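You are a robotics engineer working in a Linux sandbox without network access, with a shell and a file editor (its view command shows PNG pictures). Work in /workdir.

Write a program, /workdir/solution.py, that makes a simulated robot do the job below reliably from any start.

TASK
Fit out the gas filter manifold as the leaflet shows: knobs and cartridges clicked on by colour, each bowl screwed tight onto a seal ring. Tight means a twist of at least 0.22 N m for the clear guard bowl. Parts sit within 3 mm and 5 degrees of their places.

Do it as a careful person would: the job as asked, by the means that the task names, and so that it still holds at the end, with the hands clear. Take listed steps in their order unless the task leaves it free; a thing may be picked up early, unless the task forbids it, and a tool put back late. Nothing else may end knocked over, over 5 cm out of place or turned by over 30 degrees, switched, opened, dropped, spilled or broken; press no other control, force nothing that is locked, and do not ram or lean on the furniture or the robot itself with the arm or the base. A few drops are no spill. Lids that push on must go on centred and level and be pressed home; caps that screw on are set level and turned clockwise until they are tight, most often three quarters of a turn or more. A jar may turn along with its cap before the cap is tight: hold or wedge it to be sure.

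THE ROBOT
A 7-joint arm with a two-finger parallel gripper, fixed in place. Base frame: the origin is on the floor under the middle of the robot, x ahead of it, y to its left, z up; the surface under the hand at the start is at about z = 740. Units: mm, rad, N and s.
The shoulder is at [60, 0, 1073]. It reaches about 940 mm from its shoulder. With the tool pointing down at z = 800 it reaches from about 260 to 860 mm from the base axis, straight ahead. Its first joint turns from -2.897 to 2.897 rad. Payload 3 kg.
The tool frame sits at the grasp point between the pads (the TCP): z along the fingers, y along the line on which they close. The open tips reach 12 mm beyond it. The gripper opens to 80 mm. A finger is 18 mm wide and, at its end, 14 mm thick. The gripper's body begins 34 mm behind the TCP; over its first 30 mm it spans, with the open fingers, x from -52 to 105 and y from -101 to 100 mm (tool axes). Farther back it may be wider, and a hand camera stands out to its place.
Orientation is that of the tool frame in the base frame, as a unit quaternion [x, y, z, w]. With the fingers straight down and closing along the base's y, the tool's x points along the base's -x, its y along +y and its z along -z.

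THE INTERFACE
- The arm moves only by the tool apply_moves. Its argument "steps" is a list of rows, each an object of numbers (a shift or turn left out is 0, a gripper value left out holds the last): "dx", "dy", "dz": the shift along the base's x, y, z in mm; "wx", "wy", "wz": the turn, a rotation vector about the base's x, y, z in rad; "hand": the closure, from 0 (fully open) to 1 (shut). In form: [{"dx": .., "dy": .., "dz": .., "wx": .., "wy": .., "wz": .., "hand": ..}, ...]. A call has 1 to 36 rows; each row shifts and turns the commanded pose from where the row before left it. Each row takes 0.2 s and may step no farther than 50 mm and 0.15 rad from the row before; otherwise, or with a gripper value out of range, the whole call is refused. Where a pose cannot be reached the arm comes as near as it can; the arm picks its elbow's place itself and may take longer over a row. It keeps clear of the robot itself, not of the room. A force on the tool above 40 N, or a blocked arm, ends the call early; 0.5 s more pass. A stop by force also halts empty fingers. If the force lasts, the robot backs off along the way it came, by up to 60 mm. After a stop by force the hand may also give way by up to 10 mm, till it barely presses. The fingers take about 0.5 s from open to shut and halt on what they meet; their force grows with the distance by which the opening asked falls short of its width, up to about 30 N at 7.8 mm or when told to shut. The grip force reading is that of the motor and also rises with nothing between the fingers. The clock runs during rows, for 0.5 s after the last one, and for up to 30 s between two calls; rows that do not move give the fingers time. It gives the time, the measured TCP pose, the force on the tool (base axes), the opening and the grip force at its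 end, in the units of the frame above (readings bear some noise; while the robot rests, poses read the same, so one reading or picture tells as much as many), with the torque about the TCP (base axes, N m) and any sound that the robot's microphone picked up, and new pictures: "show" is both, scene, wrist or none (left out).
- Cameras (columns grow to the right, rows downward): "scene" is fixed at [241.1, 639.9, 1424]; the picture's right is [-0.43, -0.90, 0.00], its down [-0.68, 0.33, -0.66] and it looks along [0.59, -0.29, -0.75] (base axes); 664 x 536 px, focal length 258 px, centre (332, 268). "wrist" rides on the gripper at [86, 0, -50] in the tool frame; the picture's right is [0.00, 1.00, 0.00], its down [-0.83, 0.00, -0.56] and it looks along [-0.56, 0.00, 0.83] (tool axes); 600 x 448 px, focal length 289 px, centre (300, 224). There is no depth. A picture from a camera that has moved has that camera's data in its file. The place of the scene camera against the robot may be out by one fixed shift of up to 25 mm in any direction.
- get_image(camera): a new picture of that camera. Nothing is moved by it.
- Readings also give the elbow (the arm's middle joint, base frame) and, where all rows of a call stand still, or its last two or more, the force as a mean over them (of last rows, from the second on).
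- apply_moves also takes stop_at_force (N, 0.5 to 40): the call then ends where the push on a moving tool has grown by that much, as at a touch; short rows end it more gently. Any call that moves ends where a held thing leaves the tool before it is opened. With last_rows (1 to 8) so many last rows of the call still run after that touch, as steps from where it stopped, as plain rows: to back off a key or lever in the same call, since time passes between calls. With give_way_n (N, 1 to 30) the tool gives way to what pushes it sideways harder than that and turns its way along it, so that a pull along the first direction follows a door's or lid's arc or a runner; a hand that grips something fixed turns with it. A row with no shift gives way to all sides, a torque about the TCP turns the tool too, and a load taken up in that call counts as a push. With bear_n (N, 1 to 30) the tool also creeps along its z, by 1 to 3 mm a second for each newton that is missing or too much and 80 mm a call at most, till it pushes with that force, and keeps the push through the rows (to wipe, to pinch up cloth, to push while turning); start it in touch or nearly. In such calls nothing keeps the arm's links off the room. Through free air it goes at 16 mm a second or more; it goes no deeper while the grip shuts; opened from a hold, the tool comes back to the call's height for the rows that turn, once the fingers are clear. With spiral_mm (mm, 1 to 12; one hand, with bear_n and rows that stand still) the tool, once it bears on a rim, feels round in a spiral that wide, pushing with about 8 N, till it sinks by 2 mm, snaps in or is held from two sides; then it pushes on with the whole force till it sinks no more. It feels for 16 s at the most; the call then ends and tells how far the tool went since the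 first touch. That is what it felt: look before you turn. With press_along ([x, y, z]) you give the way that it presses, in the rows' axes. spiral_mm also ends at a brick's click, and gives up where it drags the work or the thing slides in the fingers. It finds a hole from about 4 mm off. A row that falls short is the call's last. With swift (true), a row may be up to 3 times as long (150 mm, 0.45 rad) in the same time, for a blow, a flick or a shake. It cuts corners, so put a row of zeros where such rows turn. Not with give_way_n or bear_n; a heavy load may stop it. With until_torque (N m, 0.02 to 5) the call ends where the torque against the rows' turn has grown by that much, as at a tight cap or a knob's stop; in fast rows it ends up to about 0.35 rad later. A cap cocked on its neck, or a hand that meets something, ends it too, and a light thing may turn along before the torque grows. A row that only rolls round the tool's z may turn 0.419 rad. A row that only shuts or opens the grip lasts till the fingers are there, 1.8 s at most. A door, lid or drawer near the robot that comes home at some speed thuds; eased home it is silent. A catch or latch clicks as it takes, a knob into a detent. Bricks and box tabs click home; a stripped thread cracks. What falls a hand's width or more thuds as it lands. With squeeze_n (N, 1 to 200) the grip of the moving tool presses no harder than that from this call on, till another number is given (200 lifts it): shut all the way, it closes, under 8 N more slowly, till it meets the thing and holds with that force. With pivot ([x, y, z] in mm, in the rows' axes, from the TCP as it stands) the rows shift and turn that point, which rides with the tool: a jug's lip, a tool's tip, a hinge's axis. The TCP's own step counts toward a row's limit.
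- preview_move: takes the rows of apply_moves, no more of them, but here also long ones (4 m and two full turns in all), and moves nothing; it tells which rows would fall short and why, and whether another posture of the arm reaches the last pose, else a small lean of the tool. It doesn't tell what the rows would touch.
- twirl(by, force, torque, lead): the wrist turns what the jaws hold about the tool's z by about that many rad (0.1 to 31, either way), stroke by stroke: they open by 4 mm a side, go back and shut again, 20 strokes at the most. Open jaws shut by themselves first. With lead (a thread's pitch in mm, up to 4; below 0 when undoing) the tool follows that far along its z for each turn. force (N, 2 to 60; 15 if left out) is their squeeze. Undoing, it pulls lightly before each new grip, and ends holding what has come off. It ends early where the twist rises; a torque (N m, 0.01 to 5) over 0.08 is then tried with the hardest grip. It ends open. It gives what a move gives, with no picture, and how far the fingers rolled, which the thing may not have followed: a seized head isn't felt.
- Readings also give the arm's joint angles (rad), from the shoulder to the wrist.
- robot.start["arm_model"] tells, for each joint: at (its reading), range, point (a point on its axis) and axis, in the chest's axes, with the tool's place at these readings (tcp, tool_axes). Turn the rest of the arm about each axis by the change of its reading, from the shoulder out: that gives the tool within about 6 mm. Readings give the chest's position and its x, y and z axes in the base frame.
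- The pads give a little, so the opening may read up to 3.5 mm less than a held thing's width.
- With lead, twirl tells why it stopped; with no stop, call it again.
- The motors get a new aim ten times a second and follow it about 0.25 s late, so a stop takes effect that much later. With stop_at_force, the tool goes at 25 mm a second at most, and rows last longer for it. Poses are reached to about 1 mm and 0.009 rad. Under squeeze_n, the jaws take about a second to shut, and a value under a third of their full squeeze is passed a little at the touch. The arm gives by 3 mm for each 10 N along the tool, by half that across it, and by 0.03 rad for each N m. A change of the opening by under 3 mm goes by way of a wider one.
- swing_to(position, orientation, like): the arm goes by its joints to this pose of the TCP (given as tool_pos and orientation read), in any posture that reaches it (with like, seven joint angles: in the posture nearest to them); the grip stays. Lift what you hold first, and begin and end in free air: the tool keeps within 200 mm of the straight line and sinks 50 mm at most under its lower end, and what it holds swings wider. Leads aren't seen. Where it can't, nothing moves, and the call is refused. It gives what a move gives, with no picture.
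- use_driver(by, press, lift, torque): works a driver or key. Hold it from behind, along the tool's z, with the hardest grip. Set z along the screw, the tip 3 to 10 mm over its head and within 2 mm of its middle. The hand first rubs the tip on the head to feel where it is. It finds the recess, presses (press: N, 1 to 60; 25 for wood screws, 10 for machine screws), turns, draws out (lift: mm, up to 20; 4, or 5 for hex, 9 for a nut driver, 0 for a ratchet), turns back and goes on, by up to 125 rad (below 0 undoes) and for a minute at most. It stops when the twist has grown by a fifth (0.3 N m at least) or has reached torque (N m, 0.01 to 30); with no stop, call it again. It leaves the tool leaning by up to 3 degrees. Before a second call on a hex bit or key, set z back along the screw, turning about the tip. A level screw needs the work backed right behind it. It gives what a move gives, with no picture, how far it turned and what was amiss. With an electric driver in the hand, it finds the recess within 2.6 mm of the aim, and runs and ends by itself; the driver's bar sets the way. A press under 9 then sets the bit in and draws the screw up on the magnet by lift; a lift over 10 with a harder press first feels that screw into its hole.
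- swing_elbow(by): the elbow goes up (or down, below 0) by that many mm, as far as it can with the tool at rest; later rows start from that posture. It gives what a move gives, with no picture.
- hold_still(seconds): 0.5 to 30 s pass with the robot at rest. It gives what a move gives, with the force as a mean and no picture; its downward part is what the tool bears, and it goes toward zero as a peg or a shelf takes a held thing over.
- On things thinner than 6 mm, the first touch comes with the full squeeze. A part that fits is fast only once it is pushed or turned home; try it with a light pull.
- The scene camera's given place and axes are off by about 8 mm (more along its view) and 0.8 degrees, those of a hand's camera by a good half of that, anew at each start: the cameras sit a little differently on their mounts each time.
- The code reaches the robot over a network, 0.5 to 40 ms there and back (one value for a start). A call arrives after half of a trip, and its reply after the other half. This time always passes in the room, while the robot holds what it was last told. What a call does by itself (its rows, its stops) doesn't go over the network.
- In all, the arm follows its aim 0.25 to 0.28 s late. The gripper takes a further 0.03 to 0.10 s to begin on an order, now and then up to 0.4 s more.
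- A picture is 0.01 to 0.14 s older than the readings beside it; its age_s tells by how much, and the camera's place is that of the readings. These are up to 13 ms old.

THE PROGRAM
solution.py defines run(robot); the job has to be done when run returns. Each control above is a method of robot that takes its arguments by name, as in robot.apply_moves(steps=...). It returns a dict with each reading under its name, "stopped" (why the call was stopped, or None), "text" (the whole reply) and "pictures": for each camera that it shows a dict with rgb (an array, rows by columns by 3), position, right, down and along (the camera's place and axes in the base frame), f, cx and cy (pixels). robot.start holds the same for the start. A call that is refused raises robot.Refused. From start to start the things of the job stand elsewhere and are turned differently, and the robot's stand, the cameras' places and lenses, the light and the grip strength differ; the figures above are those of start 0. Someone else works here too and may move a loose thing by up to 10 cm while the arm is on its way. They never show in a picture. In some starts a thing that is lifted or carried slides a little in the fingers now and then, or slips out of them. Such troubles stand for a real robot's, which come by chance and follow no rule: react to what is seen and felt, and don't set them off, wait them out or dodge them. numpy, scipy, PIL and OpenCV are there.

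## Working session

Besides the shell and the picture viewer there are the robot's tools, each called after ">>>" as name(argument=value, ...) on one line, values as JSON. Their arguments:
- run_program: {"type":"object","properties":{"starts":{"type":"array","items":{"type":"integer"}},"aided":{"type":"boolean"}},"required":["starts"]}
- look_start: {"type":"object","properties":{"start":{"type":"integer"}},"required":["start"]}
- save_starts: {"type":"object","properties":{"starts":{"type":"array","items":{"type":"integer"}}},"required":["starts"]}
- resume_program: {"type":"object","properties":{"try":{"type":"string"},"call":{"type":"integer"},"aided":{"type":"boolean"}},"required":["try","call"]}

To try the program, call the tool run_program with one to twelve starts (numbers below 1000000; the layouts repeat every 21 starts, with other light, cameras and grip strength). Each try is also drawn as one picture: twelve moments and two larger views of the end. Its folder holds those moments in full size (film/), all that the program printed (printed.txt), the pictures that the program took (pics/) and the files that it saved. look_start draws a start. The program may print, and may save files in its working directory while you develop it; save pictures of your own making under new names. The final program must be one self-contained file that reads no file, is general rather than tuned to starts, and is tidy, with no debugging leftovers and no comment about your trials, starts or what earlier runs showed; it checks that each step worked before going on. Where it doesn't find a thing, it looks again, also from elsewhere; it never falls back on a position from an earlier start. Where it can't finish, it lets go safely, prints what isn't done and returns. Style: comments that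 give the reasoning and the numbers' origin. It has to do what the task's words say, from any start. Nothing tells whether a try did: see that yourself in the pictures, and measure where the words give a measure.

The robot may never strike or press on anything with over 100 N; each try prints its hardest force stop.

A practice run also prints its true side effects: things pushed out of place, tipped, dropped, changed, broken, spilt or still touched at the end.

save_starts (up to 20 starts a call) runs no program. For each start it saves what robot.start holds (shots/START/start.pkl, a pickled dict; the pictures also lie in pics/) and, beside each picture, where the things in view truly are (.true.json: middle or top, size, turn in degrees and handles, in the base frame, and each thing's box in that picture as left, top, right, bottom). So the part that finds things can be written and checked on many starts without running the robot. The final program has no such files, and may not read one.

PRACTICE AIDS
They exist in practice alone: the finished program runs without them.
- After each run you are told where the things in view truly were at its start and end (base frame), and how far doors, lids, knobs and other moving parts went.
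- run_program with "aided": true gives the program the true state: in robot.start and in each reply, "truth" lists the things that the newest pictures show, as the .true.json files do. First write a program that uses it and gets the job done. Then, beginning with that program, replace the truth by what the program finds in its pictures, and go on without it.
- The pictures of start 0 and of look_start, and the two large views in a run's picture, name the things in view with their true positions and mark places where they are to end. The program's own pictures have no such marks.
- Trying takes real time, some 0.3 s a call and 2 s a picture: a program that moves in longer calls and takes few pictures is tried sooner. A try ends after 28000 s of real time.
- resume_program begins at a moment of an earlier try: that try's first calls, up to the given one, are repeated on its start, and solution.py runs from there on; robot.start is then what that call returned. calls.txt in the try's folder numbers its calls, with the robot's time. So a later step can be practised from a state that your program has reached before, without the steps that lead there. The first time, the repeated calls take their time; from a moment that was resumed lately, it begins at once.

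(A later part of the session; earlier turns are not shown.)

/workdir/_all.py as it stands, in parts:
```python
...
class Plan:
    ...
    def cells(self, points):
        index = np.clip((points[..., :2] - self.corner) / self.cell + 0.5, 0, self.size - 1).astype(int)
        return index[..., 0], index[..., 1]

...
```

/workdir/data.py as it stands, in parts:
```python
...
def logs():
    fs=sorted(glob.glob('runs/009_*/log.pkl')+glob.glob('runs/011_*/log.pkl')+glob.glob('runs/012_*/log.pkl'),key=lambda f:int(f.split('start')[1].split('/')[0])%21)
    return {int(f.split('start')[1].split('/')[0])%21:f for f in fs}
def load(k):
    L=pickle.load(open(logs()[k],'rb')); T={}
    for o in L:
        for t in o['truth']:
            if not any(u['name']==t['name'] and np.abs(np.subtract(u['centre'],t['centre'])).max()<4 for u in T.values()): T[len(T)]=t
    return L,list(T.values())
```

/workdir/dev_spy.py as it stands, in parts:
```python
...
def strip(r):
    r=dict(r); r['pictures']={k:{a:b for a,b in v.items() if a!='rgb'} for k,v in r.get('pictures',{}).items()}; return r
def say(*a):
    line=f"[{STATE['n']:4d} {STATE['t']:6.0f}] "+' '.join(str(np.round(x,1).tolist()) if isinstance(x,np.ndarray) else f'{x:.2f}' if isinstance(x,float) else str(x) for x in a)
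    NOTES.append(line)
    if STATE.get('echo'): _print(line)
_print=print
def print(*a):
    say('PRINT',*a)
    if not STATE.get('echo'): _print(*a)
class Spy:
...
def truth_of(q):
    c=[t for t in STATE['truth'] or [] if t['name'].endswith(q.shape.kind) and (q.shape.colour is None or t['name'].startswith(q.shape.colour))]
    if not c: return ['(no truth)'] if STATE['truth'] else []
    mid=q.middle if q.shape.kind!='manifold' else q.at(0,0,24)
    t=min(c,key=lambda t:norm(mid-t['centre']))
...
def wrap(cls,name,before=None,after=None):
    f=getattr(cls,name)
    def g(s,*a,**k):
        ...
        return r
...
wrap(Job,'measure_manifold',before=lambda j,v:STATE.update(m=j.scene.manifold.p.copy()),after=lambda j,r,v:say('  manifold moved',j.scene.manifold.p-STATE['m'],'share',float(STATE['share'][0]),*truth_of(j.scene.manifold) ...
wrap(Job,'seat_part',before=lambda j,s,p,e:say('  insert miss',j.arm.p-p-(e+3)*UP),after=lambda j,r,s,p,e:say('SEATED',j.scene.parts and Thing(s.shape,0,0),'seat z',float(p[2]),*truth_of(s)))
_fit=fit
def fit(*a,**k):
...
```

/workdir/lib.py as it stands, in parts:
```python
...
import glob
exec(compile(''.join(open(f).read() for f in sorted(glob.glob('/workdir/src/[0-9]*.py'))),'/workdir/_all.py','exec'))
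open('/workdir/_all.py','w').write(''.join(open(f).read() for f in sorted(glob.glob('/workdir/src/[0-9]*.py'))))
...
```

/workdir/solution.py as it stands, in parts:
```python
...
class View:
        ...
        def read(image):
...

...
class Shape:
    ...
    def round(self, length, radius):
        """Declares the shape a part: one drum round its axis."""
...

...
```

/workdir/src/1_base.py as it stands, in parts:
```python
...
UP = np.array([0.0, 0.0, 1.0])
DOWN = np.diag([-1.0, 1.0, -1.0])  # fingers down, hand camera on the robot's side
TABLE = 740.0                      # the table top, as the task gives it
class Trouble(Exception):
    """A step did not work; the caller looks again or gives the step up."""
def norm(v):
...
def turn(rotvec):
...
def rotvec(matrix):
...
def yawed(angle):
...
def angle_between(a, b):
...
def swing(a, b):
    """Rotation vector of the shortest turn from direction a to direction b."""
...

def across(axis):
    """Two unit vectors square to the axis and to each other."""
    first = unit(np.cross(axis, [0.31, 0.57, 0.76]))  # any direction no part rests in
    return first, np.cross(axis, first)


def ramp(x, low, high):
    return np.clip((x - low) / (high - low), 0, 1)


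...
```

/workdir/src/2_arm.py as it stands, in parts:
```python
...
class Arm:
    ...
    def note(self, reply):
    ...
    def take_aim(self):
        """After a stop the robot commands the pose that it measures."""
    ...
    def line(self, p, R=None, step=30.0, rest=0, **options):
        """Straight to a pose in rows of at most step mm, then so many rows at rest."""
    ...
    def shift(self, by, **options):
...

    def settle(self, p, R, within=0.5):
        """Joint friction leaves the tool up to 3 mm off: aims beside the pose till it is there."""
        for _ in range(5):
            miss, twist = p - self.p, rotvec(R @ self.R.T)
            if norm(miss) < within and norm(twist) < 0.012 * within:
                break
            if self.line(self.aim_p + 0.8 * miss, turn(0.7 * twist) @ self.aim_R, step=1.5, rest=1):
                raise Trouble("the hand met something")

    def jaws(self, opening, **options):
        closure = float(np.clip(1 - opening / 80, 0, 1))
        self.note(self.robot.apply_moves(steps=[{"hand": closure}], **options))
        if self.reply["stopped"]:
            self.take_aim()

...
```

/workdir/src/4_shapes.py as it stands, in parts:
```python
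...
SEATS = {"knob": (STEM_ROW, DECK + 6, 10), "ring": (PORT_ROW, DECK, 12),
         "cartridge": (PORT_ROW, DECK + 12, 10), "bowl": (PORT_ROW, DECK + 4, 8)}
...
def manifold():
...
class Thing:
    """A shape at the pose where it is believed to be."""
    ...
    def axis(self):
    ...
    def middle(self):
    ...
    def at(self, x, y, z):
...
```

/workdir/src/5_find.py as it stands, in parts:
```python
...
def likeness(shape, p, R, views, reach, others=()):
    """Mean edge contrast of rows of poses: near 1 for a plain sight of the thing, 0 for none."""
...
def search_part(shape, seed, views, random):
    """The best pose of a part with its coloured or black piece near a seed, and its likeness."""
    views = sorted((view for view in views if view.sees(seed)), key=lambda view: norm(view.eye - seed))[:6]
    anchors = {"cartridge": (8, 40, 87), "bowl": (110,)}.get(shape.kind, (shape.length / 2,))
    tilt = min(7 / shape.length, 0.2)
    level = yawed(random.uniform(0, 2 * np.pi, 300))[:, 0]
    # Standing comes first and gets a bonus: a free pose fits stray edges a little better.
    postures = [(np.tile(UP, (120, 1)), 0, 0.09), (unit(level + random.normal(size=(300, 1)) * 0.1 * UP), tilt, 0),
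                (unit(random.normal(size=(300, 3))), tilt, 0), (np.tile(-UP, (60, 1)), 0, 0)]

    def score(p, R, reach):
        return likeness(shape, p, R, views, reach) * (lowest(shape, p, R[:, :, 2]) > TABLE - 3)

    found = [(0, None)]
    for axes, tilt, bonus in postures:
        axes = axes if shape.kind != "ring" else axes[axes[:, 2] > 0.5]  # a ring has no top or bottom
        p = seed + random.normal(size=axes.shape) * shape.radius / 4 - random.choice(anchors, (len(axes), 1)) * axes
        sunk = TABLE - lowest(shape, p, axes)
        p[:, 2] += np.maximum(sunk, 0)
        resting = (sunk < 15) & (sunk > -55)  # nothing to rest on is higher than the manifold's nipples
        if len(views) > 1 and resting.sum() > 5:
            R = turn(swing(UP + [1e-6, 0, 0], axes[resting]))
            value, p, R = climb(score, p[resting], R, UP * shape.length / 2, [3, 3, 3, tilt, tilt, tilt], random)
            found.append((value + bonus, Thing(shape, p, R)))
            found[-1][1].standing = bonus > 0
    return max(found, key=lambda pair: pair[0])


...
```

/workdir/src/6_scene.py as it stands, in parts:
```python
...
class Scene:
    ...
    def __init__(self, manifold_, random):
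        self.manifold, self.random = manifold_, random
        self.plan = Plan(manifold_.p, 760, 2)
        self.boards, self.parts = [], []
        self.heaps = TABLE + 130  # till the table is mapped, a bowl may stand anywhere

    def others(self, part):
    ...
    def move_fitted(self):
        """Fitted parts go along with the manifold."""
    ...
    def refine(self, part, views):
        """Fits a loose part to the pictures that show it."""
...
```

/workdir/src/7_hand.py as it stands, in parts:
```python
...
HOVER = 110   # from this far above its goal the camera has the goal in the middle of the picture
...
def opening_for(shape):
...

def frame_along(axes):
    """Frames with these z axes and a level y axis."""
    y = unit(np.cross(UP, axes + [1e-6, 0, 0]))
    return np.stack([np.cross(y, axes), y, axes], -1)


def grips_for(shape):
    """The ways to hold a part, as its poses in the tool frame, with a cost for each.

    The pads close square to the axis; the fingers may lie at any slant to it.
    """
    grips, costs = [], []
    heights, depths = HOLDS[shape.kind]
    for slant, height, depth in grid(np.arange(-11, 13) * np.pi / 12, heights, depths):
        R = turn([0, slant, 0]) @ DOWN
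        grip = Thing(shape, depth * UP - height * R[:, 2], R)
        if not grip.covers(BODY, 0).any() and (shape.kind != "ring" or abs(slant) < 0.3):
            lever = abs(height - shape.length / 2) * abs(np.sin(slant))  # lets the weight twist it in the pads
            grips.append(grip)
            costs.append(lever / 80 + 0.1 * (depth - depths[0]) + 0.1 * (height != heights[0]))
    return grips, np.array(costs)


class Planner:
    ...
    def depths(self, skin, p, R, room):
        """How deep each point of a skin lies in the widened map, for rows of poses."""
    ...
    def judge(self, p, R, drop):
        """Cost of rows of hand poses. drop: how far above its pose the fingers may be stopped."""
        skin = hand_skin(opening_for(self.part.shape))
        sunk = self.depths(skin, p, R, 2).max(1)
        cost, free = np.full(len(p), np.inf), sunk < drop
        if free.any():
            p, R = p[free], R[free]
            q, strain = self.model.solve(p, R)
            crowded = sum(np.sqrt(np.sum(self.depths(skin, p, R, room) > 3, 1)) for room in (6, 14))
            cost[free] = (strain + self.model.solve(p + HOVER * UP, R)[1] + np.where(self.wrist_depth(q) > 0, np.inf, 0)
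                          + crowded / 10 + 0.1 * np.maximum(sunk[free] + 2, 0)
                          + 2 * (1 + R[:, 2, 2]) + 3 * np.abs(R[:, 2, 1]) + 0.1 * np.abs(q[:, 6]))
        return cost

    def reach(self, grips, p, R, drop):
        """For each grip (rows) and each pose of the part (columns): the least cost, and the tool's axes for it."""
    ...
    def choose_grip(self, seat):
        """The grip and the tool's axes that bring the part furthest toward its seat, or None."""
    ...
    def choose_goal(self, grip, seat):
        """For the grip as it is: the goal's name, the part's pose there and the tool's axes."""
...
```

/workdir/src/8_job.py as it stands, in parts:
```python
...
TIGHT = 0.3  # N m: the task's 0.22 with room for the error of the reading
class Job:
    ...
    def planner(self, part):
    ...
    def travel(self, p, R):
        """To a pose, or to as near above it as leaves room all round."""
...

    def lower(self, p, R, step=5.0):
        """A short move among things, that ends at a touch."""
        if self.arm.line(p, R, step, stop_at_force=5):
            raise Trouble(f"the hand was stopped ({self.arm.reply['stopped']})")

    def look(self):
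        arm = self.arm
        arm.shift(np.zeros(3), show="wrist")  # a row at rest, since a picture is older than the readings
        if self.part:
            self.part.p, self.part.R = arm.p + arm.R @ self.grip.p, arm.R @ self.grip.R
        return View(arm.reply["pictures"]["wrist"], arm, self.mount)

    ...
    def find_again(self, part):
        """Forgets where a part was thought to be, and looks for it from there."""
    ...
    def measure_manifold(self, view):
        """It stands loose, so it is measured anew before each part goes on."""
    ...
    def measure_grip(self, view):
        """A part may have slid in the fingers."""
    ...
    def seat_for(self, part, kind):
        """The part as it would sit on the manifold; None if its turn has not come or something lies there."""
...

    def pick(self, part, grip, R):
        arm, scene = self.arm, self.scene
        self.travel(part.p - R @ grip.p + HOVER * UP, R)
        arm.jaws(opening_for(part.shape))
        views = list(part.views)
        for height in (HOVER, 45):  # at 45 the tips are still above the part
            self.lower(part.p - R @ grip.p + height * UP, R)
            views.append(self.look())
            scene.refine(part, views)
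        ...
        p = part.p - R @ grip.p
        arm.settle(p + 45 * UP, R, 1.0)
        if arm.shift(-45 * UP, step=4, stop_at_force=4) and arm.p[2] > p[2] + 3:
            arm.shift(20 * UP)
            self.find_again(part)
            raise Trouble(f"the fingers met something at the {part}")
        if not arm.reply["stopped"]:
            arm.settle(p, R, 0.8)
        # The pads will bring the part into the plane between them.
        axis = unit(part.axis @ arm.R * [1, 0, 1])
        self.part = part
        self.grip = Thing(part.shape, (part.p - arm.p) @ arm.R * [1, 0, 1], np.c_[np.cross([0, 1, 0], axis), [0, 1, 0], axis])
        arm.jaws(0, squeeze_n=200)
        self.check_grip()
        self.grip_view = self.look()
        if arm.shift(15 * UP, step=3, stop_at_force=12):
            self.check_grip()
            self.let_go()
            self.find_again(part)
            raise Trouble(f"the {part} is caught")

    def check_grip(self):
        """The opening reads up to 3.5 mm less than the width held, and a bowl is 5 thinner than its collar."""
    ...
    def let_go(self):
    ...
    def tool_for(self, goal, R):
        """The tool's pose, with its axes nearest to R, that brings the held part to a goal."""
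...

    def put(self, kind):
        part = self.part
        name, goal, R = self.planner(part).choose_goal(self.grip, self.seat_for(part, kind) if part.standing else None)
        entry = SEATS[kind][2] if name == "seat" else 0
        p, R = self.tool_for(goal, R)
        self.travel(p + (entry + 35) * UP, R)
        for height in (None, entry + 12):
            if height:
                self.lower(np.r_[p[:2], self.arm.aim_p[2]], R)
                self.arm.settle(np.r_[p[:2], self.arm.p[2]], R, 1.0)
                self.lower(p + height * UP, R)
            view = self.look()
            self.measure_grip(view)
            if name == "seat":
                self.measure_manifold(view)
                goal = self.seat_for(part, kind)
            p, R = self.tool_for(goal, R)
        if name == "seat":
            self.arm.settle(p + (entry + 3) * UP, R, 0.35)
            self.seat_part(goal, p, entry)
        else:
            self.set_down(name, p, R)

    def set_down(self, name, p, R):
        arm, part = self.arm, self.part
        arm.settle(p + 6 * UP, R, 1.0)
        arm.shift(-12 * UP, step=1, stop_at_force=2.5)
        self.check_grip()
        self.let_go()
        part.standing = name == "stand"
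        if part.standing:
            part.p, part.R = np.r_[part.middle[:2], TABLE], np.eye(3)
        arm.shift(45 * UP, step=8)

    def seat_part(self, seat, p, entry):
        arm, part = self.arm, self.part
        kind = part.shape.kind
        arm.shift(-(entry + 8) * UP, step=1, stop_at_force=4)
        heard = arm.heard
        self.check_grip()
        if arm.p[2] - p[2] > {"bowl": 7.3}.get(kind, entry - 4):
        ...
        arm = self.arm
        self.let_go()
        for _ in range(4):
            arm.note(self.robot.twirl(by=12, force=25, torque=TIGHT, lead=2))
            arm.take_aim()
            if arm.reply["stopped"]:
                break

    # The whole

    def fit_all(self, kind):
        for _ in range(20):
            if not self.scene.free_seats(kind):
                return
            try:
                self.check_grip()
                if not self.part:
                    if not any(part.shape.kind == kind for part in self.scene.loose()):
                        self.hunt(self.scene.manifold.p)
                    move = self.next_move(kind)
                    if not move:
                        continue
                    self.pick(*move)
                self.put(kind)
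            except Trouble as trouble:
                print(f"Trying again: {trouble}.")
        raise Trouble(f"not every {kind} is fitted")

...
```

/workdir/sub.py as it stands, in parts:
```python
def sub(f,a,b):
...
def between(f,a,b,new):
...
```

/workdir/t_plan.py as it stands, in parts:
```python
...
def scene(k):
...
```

View /workdir/runs/013_start16/film.png

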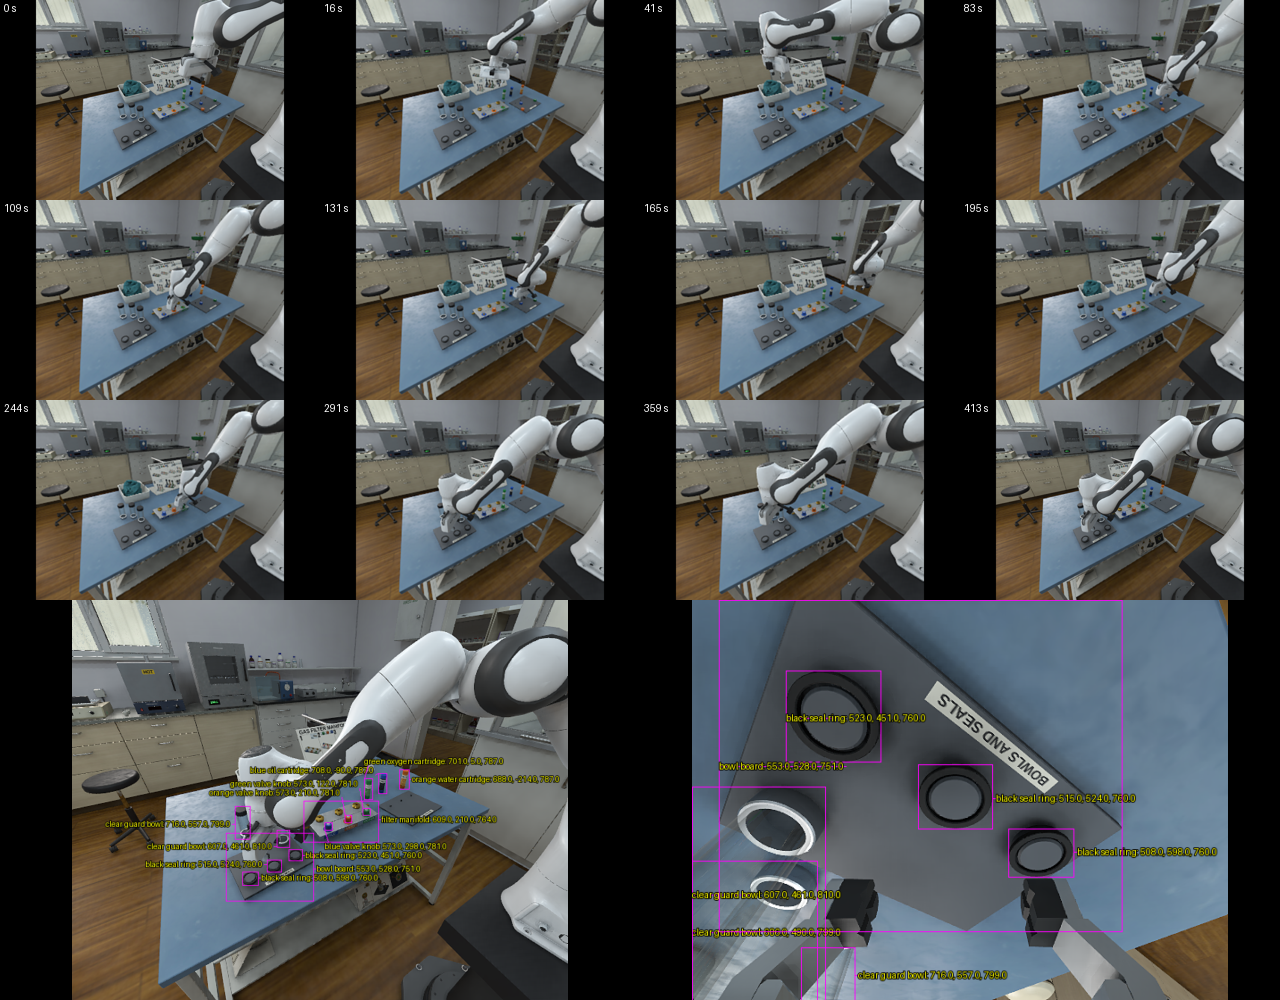

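```bash
cd /workdir; tail -1 runs/013_start16/notes.txt; tail -1 runs/013_start2/notes.txt; head -12 runs/013_start2/notes.txt | cut -c1-150; cat > replay.py <<'E'
# dev: replay(rundir, upto) re-runs the program on the logged replies; returns its namespace (ns['JOB'] is the Job)
import pickle,glob,os,sys,numpy as np
from PIL import Image
class Stop(BaseException): pass
def load_log(d):
    L=pickle.load(open(d+'/log.pkl','rb')); fs=iter(sorted(glob.glob(d+'/pics/*_wrist.png'),key=lambda f:int(os.path.basename(f).split('_')[0])))
    for n,k,r in L:
        if isinstance(r,dict) and 'wrist' in r['pictures']: r['pictures']['wrist']['file']=next(fs)
    return L
def rich(r):
    r=dict(r)
    if 'wrist' in r['pictures']:
        p=dict(r['pictures']['wrist']); p['rgb']=np.array(Image.open(p['file']).convert('RGB')); r['pictures']={'wrist':p}
    return r
class Fake:
    class Refused(Exception): pass
    def __init__(s,L,upto): s.L,s.i,s.upto=L,0,upto; s.start=rich(L[0][2])
    def __getattr__(s,name):
        def call(**k):
            s.i+=1
            if s.i>s.upto or s.i>=len(s.L): raise Stop
            n,_,r=s.L[s.i]
            if n!=name: print('DIVERGED at',s.i,n,name); raise Stop
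            if isinstance(r,str): raise s.Refused(r)
            return rich(r)
        return call
def replay(d,upto,own=True,echo=True,patch=''):
    src=open(d+'/solution.py').read() if own else ''.join(open(f).read() for f in sorted(glob.glob('/workdir/src/[0-9]*.py'))+['/workdir/dev_spy.py'])
    open('/workdir/_replay.py','w').write(src)
    ns={}; exec(compile(src,'/workdir/_replay.py','exec'),ns); exec(patch,ns); ns['STATE']['echo']=True
    if not echo: ns['_print']=lambda *a:None
    ns['wrap'](ns['Job'],'run',before=lambda j:ns.update(JOB=j))
    try: ns['run'](Fake(load_log(d),upto))
    except Stop: pass
    return ns
E
cat > t1.py <<'E'
from replay import *
import time
t=time.time(); ns=replay('runs/013_start16',172,echo=False); print(time.time()-t)
for q in ns['JOB'].scene.parts: print(q,np.round(q.middle),q.standing,np.round(q.axis,2))
E
python3 t1.py
```

```text
[ 307    413] END real 557.13
[ 511    622] END real 985.45
[  17     18] calibration shares [84.0, 83.0, 85.0, 85.0, 82.0]
[  25     29] swing
[  37     45] swing
[  48     58] SURVEY 12 mount [-0.1, -3.6, -2.3] [-7.1, -1.0, -2.0] []
[  48     58] PICK orange knob [-128.0, -248.0, 18.0] slant -15 [-3.1, 0.0, 18.1] R384 out0.0 sd0.0 roll-0.0
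[  52     95] swing
[  56     99]   like orange knob 1.00 err [0.4, 0.1, 0.5] tilt 0.00 / 0
[  58    103]   like orange knob 1.00 err [0.4, -0.1, 0.5] tilt 0.00 / 0
[  63    110]  gripped w 23.80 grip [-4.7, -0.0, 17.1]
[  63    110] GOAL seat [-36.0, 0.0, 40.0] 0
[  67    114]   held orange knob w 23.80 [-4.7, -0.0, 17.1] err [0.5, 0.7, 0.1] tilt 0.10 / 0
[  67    114]   manifold moved [-0.3, -0.2, 0.0] share 0.80 err [-0.1, 0.4, 0.0]
59.63523602485657
green cartridge [701.   5. 787.] True [-0.  0.  1.]
orange cartridge [ 688. -214.  787.] True [-0.  0.  1.]
blue cartridge [708. -90. 787.] True [-0.  0.  1.]
orange knob [573. 209. 780.] True [0. 0. 1.]
blue knob [573. 297. 780.] True [0. 0. 1.]
ring [507. 597. 760.] True [-0.  0.  1.]
ring [523. 450. 760.] True [-0.  0.  1.]
ring [515. 523. 760.] True [-0.  0.  1.]
bowl [716. 558. 799.] True [-0.  0.  1.]
bowl [686. 491. 799.] True [-0.  0.  1.]
bowl [607. 460. 809.] True [-0.  0.  1.]
green knob [573. 121. 780.] True [0. 0. 1.]
```

```bash
cd /workdir; cat >> t1.py <<'E'
j=ns['JOB']; q=[q for q in j.scene.parts if q.shape.kind=='ring'][2]; P=j.planner(q)
R=j.arm.aim_R; p=q.middle+[0,0,11.2]; sk=ns['hand_skin'](56)
d=P.depths(sk,p[None],R[None],2)[0]; print(R,d.max(),sk[d.argmax()])
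b=j.scene.parts[-2]; print((b.middle-p)@R, P.heights[P.plan.cells(b.middle)], P.judge(p[None],R[None],-.8))
print(j.arm.reply['joint angles'], j.arm.p, j.arm.R)
E
python3 t1.py | tail -9
```

```text
bowl [607. 460. 809.] True [-0.  0.  1.]
green knob [573. 121. 780.] True [0. 0. 1.]
[[-7.07106781e-01 -7.07106781e-01  1.00000000e-06]
 [-7.07106781e-01  7.07106781e-01 -1.25432628e-16]
 [-7.07106781e-07 -7.07106781e-07 -1.00000000e+00]] 67.79993254202907 [  0.  -95.4 -30. ]
[ -20.20794316 -109.88698502  -38.29990801] 869.0 [inf]
[0.621, 0.675, 0.279, 1.613, -0.227, 0.887, 0.199] [514.7 522.  882.1] [[-7.06758650e-01 -7.07454326e-01  7.65643210e-04]
 [-7.07454326e-01  7.06756651e-01 -1.84713923e-03]
 [ 7.65643210e-04 -1.84713923e-03 -9.99998001e-01]]
```

```bash
cd /workdir; cat >> t1.py <<'E'
g,R2=P.choose_grip(j.seat_for(q,'ring')); print(g.p,R2,q.p-R2@g.p,P.judge((q.p-R2@g.p)[None],R2[None],-.8))
print(P.part is q, [str(x) for x in j.scene.others(q)])
grips,c=ns['grips_for'](q.shape); print(P.reach(grips,q.p[None],ns['frame_along'](q.axis)[None],-.8)[0].T)
E
python3 t1.py | tail -9
```

```text
[0.621, 0.675, 0.279, 1.613, -0.227, 0.887, 0.199] [514.7 522.  882.1] [[-7.06758650e-01 -7.07454326e-01  7.65643210e-04]
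 [-7.07454326e-01  7.06756651e-01 -1.84713923e-03]
 [ 7.65643210e-04 -1.84713923e-03 -9.99998001e-01]]
[ 0.   0.  13.2] [[-3.53525953e-10 -3.53525953e-10  1.00000000e-06]
 [-3.53525953e-10  3.53525953e-10  0.00000000e+00]
 [-3.53525953e-16 -3.53525953e-16 -1.00000000e+00]] [514.89463021 523.2220272  771.2       ] [0.116954]
True ['green cartridge', 'orange cartridge', 'blue cartridge', 'orange knob', 'blue knob', 'ring', 'ring', 'bowl', 'bowl', 'bowl', 'green knob']
[[     inf      inf      inf      inf      inf 0.116954      inf      inf
       inf]]
```

```bash
cd /workdir; python3 - <<'E'
import pickle,numpy as np
from scipy.spatial.transform import Rotation as Ro
np.set_printoptions(precision=2,suppress=True,linewidth=200)
L=pickle.load(open('runs/013_start16/log.pkl','rb'))
aim=np.array(L[0][2]['tool_pos']); aR=Ro.from_quat(L[0][2]['orientation']); last=aim; t0=0
for i,(n,k,r) in enumerate(L):
    if n not in('apply_moves','swing_to'): continue
    p=np.array(r['tool_pos']); d=np.zeros(3)
    if n=='apply_moves':
        for s in k['steps']:
            d+=[s.get(a,0) for a in('dx','dy','dz')]; aR=Ro.from_rotvec([s.get(a,0) for a in('wx','wy','wz')])*aR
    aim=aim+d
    if n=='swing_to' or r['stopped']: aim=p; aR=Ro.from_quat(r['orientation'])
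    if 47<=i<=104: print(i,f"dt {r['t']-t0:.1f} rows {len(k.get('steps',[]))}",'cmd',d,'moved',p-last,'p-aim',p-aim,'rot',(Ro.from_quat(r['orientation'])*aR.inv()).as_rotvec()*1000,[a for a in k if a!='steps'])
    last=p; t0=r['t']
E
```

```text
47 dt 29.9 rows 16 cmd [ -42.58 -579.05 -175.89] moved [ -42.6 -578.7 -176.1] p-aim [ 0.57 -1.62 -0.12] rot [ 4. -6. -8.] []
48 dt 1.0 rows 1 cmd [0. 0. 0.] moved [0.4 0.5 0.1] p-aim [ 0.97 -1.12 -0.02] rot [ 2. -6. -4.] []
49 dt 1.0 rows 2 cmd [ 0.    0.   -9.42] moved [-0.2  0.1 -9. ] p-aim [ 0.77 -1.02  0.4 ] rot [ 4. -6. -6.] ['stop_at_force']
50 dt 0.7 rows 1 cmd [0. 0. 0.] moved [-0.1 -0.1  0. ] p-aim [ 0.67 -1.12  0.4 ] rot [ 2. -6. -6.] ['show']
51 dt 3.5 rows 14 cmd [  0.03   0.42 -65.  ] moved [ -0.1   0.3 -64.8] p-aim [ 0.54 -1.24  0.6 ] rot [ 4. -6. -4.] ['stop_at_force']
52 dt 0.8 rows 1 cmd [0. 0. 0.] moved [-0.2 -0.1  0.1] p-aim [ 0.34 -1.34  0.7 ] rot [ 2. -6. -4.] ['show']
53 dt 1.1 rows 2 cmd [-0.2   1.03 -0.56] moved [-0.5  0.6  0.1] p-aim [ 0.04 -1.76  1.36] rot [  3.4 -10.2  -6.8] []
54 dt 1.0 rows 2 cmd [ 0.2   0.55 -0.64] moved [ 0.7  0.7 -0.9] p-aim [ 0.54 -1.61  1.1 ] rot [-3.18 -8.41 -1.57] []
55 dt 2.9 rows 12 cmd [  0.   0. -45.] moved [ -0.2   0.6 -46.1] p-aim [ 0.34 -1.01  0.  ] rot [-3.18 -8.41 -1.57] ['stop_at_force']
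56 dt 1.0 rows 2 cmd [-0.2  -0.49  0.96] moved [-0.5 -0.9  1.3] p-aim [ 0.04 -1.42  0.34] rot [-1.4  -0.39  3.19] []
57 dt 1.0 rows 2 cmd [ 0.2   0.23 -0.08] moved [0.6 0.6 0.1] p-aim [ 0.45 -1.05  0.52] rot [ 2.57 -8.78 -4.63] []
58 dt 0.9 rows 1 cmd [0. 0. 0.] moved [ 0.   0.  -0.1] p-aim [ 0.45 -1.05  0.42] rot [ 2.57 -8.78 -4.63] ['squeeze_n']
59 dt 0.8 rows 1 cmd [0. 0. 0.] moved [0. 0. 0.] p-aim [ 0.45 -1.05  0.42] rot [ 2.57 -8.78 -4.63] ['show']
60 dt 1.6 rows 5 cmd [ 0.  0. 15.] moved [ 0.1 -0.5 15.1] p-aim [ 0.55 -1.55  0.52] rot [ 2.57 -8.78 -4.63] ['stop_at_force']
62 dt 1.4 rows 1 cmd [ 0.    0.   10.62] moved [-0.2 -0.3 10.9] p-aim [ 0.35 -1.85  0.8 ] rot [ 2.57 -8.78 -4.63] []
63 dt 1.9 rows 7 cmd [ 90.77 210.55  41.89] moved [ 90.3 210.   40.9] p-aim [-0.13 -2.41 -0.2 ] rot [ 1.53 -3.95 -1.79] []
64 dt 0.8 rows 1 cmd [0. 0. 0.] moved [-0.2 -0.3  0.2] p-aim [-0.33 -2.71  0.  ] rot [ 3.99 -5.37 -3.72] ['show']
65 dt 0.9 rows 1 cmd [-0.18 -0.2   0.  ] moved [0. 0. 0.] p-aim [-0.14 -2.51  0.  ] rot [ 3.99 -5.37 -3.72] ['stop_at_force']
66 dt 1.2 rows 3 cmd [0.12 2.01 0.  ] moved [0.3 2.5 0. ] p-aim [ 0.04 -2.01  0.  ] rot [ 6.78 -9.12 -6.32] []
67 dt 1.6 rows 5 cmd [ -0.12  -2.01 -23.  ] moved [  0.5  -1.4 -23. ] p-aim [ 0.66 -1.41  0.  ] rot [ 3.99 -5.37 -3.72] ['stop_at_force']
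68 dt 0.7 rows 1 cmd [0. 0. 0.] moved [-0.1  0.   0.1] p-aim [ 0.56 -1.41  0.1 ] rot [ 3.99 -5.37 -3.72] ['show']
69 dt 1.9 rows 6 cmd [-0.52  1.04 -7.28] moved [-0.6  0.8 -7.6] p-aim [ 0.47 -1.65 -0.22] rot [ 6.78 -9.12 -6.32] []
70 dt 0.9 rows 2 cmd [-0.04  0.4  -1.2 ] moved [ 0.3  0.8 -1.1] p-aim [ 0.81 -1.24 -0.12] rot [ 1.69 -6.72 -0.67] []
71 dt 1.0 rows 2 cmd [-0.28 -0.24 -0.32] moved [0.1 0.  0.1] p-aim [ 1.18 -1.    0.3 ] rot [ 3.68 -0.74 -5.77] []
72 dt 1.0 rows 2 cmd [-0.36 -0.24 -0.4 ] moved [-0.4 -0.8 -1.1] p-aim [ 1.14 -1.56 -0.39] rot [-0.45 -1.81 -0.11] []
73 dt 0.9 rows 2 cmd [-0.04  0.4   0.48] moved [-0.9  0.4  0.8] p-aim [ 0.28 -1.56 -0.07] rot [ 2.77 -7.93 -5.2 ] []
74 dt 3.6 rows 18 cmd [  0.   0. -18.] moved [  0.8   0.7 -13.4] p-aim [0. 0. 0.] rot [0. 0. 0.] ['stop_at_force']
75 dt 1.0 rows 1 cmd [0. 0. 0.] moved [ 0.   0.  -0.1] p-aim [ 0.   0.  -0.1] rot [0. 0. 0.] []
76 dt 1.9 rows 7 cmd [ 0.  0. 50.] moved [-0.5 -0.8 50.1] p-aim [-0.5 -0.8  0. ] rot [0. 0. 0.] []
77 dt 0.8 rows 1 cmd [0. 0. 0.] moved [ 0.1  0.1 -0.1] p-aim [-0.4 -0.7 -0.1] rot [0. 0. 0.] ['show']
79 dt 4.9 rows 7 cmd [ -25.09 -266.44   38.  ] moved [ -25.3 -266.5   39.3] p-aim [-0.61 -0.76  1.2 ] rot [ 0. -2. -2.] []
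80 dt 0.9 rows 1 cmd [0. 0. 0.] moved [ 0.5  0.5 -0.5] p-aim [-0.11 -0.26  0.7 ] rot [-4.  0.  2.] []
81 dt 0.7 rows 1 cmd [ 0. -0.  0.] moved [0. 0. 0.] p-aim [-0.11 -0.26  0.7 ] rot [-4.  0.  2.] ['stop_at_force']
82 dt 0.8 rows 1 cmd [0. 0. 0.] moved [0. 0. 0.] p-aim [-0.11 -0.26  0.7 ] rot [-4.  0.  2.] ['show']
83 dt 3.5 rows 14 cmd [ -0.08  -0.11 -65.  ] moved [ -0.4  -0.3 -65.5] p-aim [-0.42 -0.45  0.2 ] rot [-4.  0. -0.] ['stop_at_force']
84 dt 0.7 rows 1 cmd [0. 0. 0.] moved [0.1 0.  0.3] p-aim [-0.32 -0.45  0.5 ] rot [-4.  0.  2.] ['show']
85 dt 3.2 rows 12 cmd [  0.   0. -45.] moved [ -0.2   0.  -45.5] p-aim [-0.52 -0.45  0.  ] rot [-4.  0. -0.] ['stop_at_force']
86 dt 0.9 rows 1 cmd [0. 0. 0.] moved [ 0.  -0.1  0. ] p-aim [-0.52 -0.55  0.  ] rot [-4.  0. -0.] ['squeeze_n']
87 dt 0.8 rows 1 cmd [0. 0. 0.] moved [0. 0. 0.] p-aim [-0.52 -0.55  0.  ] rot [-4.  0. -0.] ['show']
88 dt 1.6 rows 5 cmd [ 0.  0. 15.] moved [ 0.3  0.  14.9] p-aim [-0.22 -0.55 -0.1 ] rot [-4.  0. -0.] ['stop_at_force']
90 dt 1.3 rows 1 cmd [ 0.  0. 19.] moved [ 0.   0.1 19. ] p-aim [-0.22 -0.45 -0.1 ] rot [-4.  0.  2.] []
91 dt 2.6 rows 10 cmd [ 23.86 353.4   33.  ] moved [ 24.4 352.7  32.8] p-aim [ 0.32 -1.15 -0.3 ] rot [ 2.45 -1.41  4.78] []
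92 dt 0.8 rows 1 cmd [0. 0. 0.] moved [-0.3  0.7  0.5] p-aim [ 0.02 -0.45  0.2 ] rot [ 2.45 -1.41  4.78] ['show']
93 dt 0.9 rows 1 cmd [ 0.23 -0.14  0.  ] moved [0.1 0.  0. ] p-aim [-0.11 -0.32  0.2 ] rot [ 2.45 -1.41  4.78] ['stop_at_force']
94 dt 1.5 rows 5 cmd [  0.   0. -23.] moved [  0.   -0.1 -22.8] p-aim [-0.11 -0.42  0.4 ] rot [ 2.45 -1.41  4.78] ['stop_at_force']
95 dt 0.8 rows 1 cmd [0. 0. 0.] moved [-0.1 -0.1  0. ] p-aim [-0.21 -0.52  0.4 ] rot [ 2.45 -1.41  4.78] ['show']
96 dt 2.1 rows 7 cmd [ 0.23  0.53 -7.52] moved [ 0.   0.4 -8.6] p-aim [-0.44 -0.65 -0.68] rot [-3.18  1.84  8.12] []
97 dt 0.9 rows 2 cmd [ 0.23  0.21 -0.64] moved [0.1 0.2 0.3] p-aim [-0.56 -0.66  0.27] rot [ 0.73 -0.44  3.22] []
98 dt 1.0 rows 2 cmd [ 0.15  0.05 -0.88] moved [ 0.1 -0.2 -1.5] p-aim [-0.61 -0.91 -0.35] rot [ 2.45 -1.42  0.79] []
99 dt 1.0 rows 2 cmd [0.07 0.21 0.32] moved [0. 0. 0.] p-aim [-0.68 -1.12 -0.67] rot [-1.25  2.36  6.61] []
100 dt 0.9 rows 2 cmd [0.07 0.21 0.32] moved [0.6 0.9 1.2] p-aim [-0.14 -0.43  0.21] rot [-3.33  4.69  1.71] []
101 dt 3.9 rows 18 cmd [  0.   0. -18.] moved [ -0.5   0.1 -13.9] p-aim [0. 0. 0.] rot [0. 0. 0.] ['stop_at_force']
102 dt 1.0 rows 1 cmd [0. 0. 0.] moved [ 0.5  0.4 -0.2] p-aim [ 0.5  0.4 -0.2] rot [0. 0. 0.] []
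103 dt 1.9 rows 7 cmd [ 0.  0. 50.] moved [-0.5 -0.6 49.5] p-aim [ 0.  -0.2 -0.7] rot [0. 0. 0.] []
104 dt 0.8 rows 1 cmd [0. 0. 0.] moved [ 0.1  0.1 -0.2] p-aim [ 0.1 -0.1 -0.9] rot [0. 0. 0.] ['show']
```

```bash
cd /workdir; python3 - <<'E'
from sub import *
f='src/7_hand.py'
between(f,"def frame_along","def grips_for","")
sub(f,"2 * (1 + R[:, 2, 2]) + 3 * np.abs(R[:, 2, 1]) + 0.1 * np.abs(q[:, 6]))\n","""2 * (1 + R[:, 2, 2]) + 3 * np.abs(R[:, 2, 1]) + 0.1 * np.abs(q[:, 6]))
            for failed_p, failed_R in self.scene.failures:
                cost[free] += 2 * ((norm(p - failed_p) < 15) & (norm(rotvec(R @ failed_R.T)) < 0.4))
""")
f='src/1_base.py'
between(f,"def across","def ramp",'''def frame_along(axes):
    """Frames with these z axes and a level y axis."""
    y = yawed(np.arctan2(axes[..., 1], axes[..., 0]))[..., 1]
    return np.stack([np.cross(y, axes), y, axes], -1)


''')
sub('src/5_find.py',"R = turn(swing(UP + [1e-6, 0, 0], axes[resting]))","R = frame_along(axes[resting])")
sub('src/6_scene.py',"        self.heaps = TABLE + 130","        self.failures = []        # hand poses that did not work out\n        self.heaps = TABLE + 130")
f='src/2_arm.py'
between(f,"    def settle","    def jaws",'''    def settle(self, target, within, point=np.zeros(3)):
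        """Joint friction leaves the tool up to 3 mm off: aims beside a target till a point of the tool is on it.

        The 0.01 rad that it leaves in the axes stay; turning by so little only shakes the joints.
        """
        for _ in range(6):
            miss = target - self.p - self.R @ point
            if norm(miss * [1, 1, 0.4]) < within:
                break
            if self.shift(0.8 * miss, step=3, rest=1):
                raise Trouble("the hand met something")

''')
f='src/8_job.py'
between(f,"    def lower(self","    def look(self",'''    def lower(self, by, step=5.0):
        """Straight down among things; a touch sends the hand back up."""
        if self.arm.shift(-by * UP, step=step, stop_at_force=5):
            self.scene.failures.append((self.arm.p, self.arm.R))
            self.arm.shift(20 * UP)
            raise Trouble("the hand touched something on its way down")

''')
between(f,"    def pick(self","        # The pads will bring",'''    def approach(self, part, grip, R):
        """Brings the open fingers round a part, making sure on the way that it is still there."""
        arm, scene = self.arm, self.scene
        self.travel(part.p - R @ grip.p + HOVER * UP, R)
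        arm.jaws(opening_for(part.shape))
        views = list(part.views)
        for height in (HOVER, 45):  # at 45 the tips are still above the part
            gap = arm.p[2] - (part.p - R @ grip.p)[2] - height
            if gap > 20:
                self.lower(gap)
            views.append(self.look())
            scene.refine(part, views)
            if scene.likeness(part, views[-1:]) < 0.4:
                self.find_again(part)
                raise Trouble(f"the {part} was not where it had been")
            R = turn(swing(R @ grip.axis, part.axis)) @ R
            p = part.p - R @ grip.p
            if norm(rotvec(R @ arm.aim_R.T)) > 0.01:
                arm.line(arm.aim_p, R)
            arm.settle(np.r_[p[:2], arm.p[2]], 2.0 if height == HOVER else 0.8)
        if not arm.shift((p[2] - arm.p[2]) * UP, step=4, stop_at_force=4):
            arm.settle(p, 0.8)
        elif arm.p[2] > p[2] + 3:
            scene.failures.append((p, R))
            arm.shift(20 * UP)
            self.find_again(part)
            raise Trouble(f"the fingers met something at the {part}")

    def pick(self, part, grip, R):
        arm = self.arm
        self.approach(part, grip, R)
''')
between(f,"    def put(self","    # The whole",'''    def put(self, kind):
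        arm, part = self.arm, self.part
        name, goal, R = self.planner(part).choose_goal(self.grip, self.seat_for(part, kind) if part.standing else None)
        entry = SEATS[kind][2] if name == "seat" else 0
        p, R = self.tool_for(goal, R)
        self.travel(p + (entry + 35) * UP, R)
        for last in (False, True):
            view = self.look()
            self.measure_grip(view)
            if name == "seat":
                self.measure_manifold(view)
                goal.p = self.scene.manifold.at(*goal.seat)
            p, R = self.tool_for(goal, R)
            if norm(rotvec(R @ arm.aim_R.T)) > 0.01:
                arm.line(arm.aim_p, R)
            if not last:
                arm.settle(np.r_[goal.p[:2], part.p[2]], 1.0, self.grip.p)
                self.lower(part.p[2] - goal.p[2] - entry - 10)
        if name == "seat":
            arm.settle(goal.p + (entry + 4) * UP, 0.35, self.grip.p)
            self.seat_part(goal, entry)
        else:
            self.set_down(name)

    def set_down(self, name):
        arm, part = self.arm, self.part
        arm.shift(-16 * UP, step=1, stop_at_force=2.5)
        self.check_grip()
        self.let_go()
        part.standing = name == "stand"
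        if part.standing:
            part.p, part.R = np.r_[part.middle[:2], TABLE], np.eye(3)
        arm.shift(45 * UP, step=8)

    def above(self, seat):
        """How far the held part still is from its seat."""
        return (self.arm.p + self.arm.R @ self.grip.p - seat.p)[2]

    def seat_part(self, seat, entry):
        arm, part = self.arm, self.part
        kind = part.shape.kind
        arm.shift(-(entry + 9) * UP, step=1, stop_at_force=4)
        heard = arm.heard
        self.check_grip()
        if self.above(seat) > {"bowl": 7.3}.get(kind, entry - 4):
            arm.shift(15 * UP, step=3)
            raise Trouble(f"the {part} did not go onto its seat")
        if kind in ("knob", "cartridge") and "snap" not in heard:
            arm.shift(-(self.above(seat) + 9) * UP, step=0.7, stop_at_force=15)
            if "snap" not in arm.heard:
                arm.shift(20 * UP, step=3)
                raise Trouble(f"the {part} did not click")
        self.let_go()
        if kind == "bowl":
            self.screw(part, seat)
        part.seat = seat.seat
        self.scene.move_fitted()
        arm.shift(50 * UP, step=8)
        self.check_seat(part)

    def check_seat(self, part):
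        view = self.look()
        self.measure_manifold(view)

    def screw(self, part, seat):
        """Turns a bowl that rests on its thread. The hand takes it anew, square on the thread's axis."""
        arm = self.arm
        grip = Thing(part.shape, 110 * UP, DOWN)
        part.p, part.R = seat.p + 6 * UP, seat.R
        if angle_between(arm.R[:, 2], -UP) > 0.05:
            R = self.planner(part).reach([grip], part.p[None], part.R[None], 0)[1][0, 0]
            arm.shift(45 * UP, step=8)
            self.travel(part.at(0, 0, 155), R)
            self.measure_manifold(self.look())
            part.p = self.scene.manifold.at(*seat.seat) + 6 * UP
            arm.settle(np.r_[part.p[:2], arm.p[2]], 0.8)
            self.lower(arm.p[2] - part.at(0, 0, 110)[2])
        arm.settle(part.at(0, 0, 110), 0.4)
        for _ in range(4):
            arm.note(self.robot.twirl(by=12, force=25, torque=TIGHT, lead=2))
            arm.take_aim()
            if arm.reply["stopped"]:
                break

''')
sub(f,'''        self.grip_view = self.look()
''','''        self.measure_grip(self.look())
''')
sub(f,"for _ in range(20):","for _ in range(14):")
f='dev_spy.py'
between(f,"wrap(Job,'seat_part'","_fit=fit",'''wrap(Job,'seat_part',before=lambda j,s,e:say('  insert miss',j.arm.p+j.arm.R@j.grip.p-s.p-(e+4)*UP),after=lambda j,r,s,e:say('SEATED',Thing(s.shape,0,0),*truth_of(s)))
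wrap(Job,'above',after=lambda j,r,s:say('  above',float(r)))
''')
sub(f,"    if not STATE.get('echo'): _print(*a)","    if not STATE.get('echo') and str(a[0]).startswith('Not'): _print(*a)")
E
grep -n across src/*.py; ./build.sh dev_spy.py
```

```text
(no output)
```

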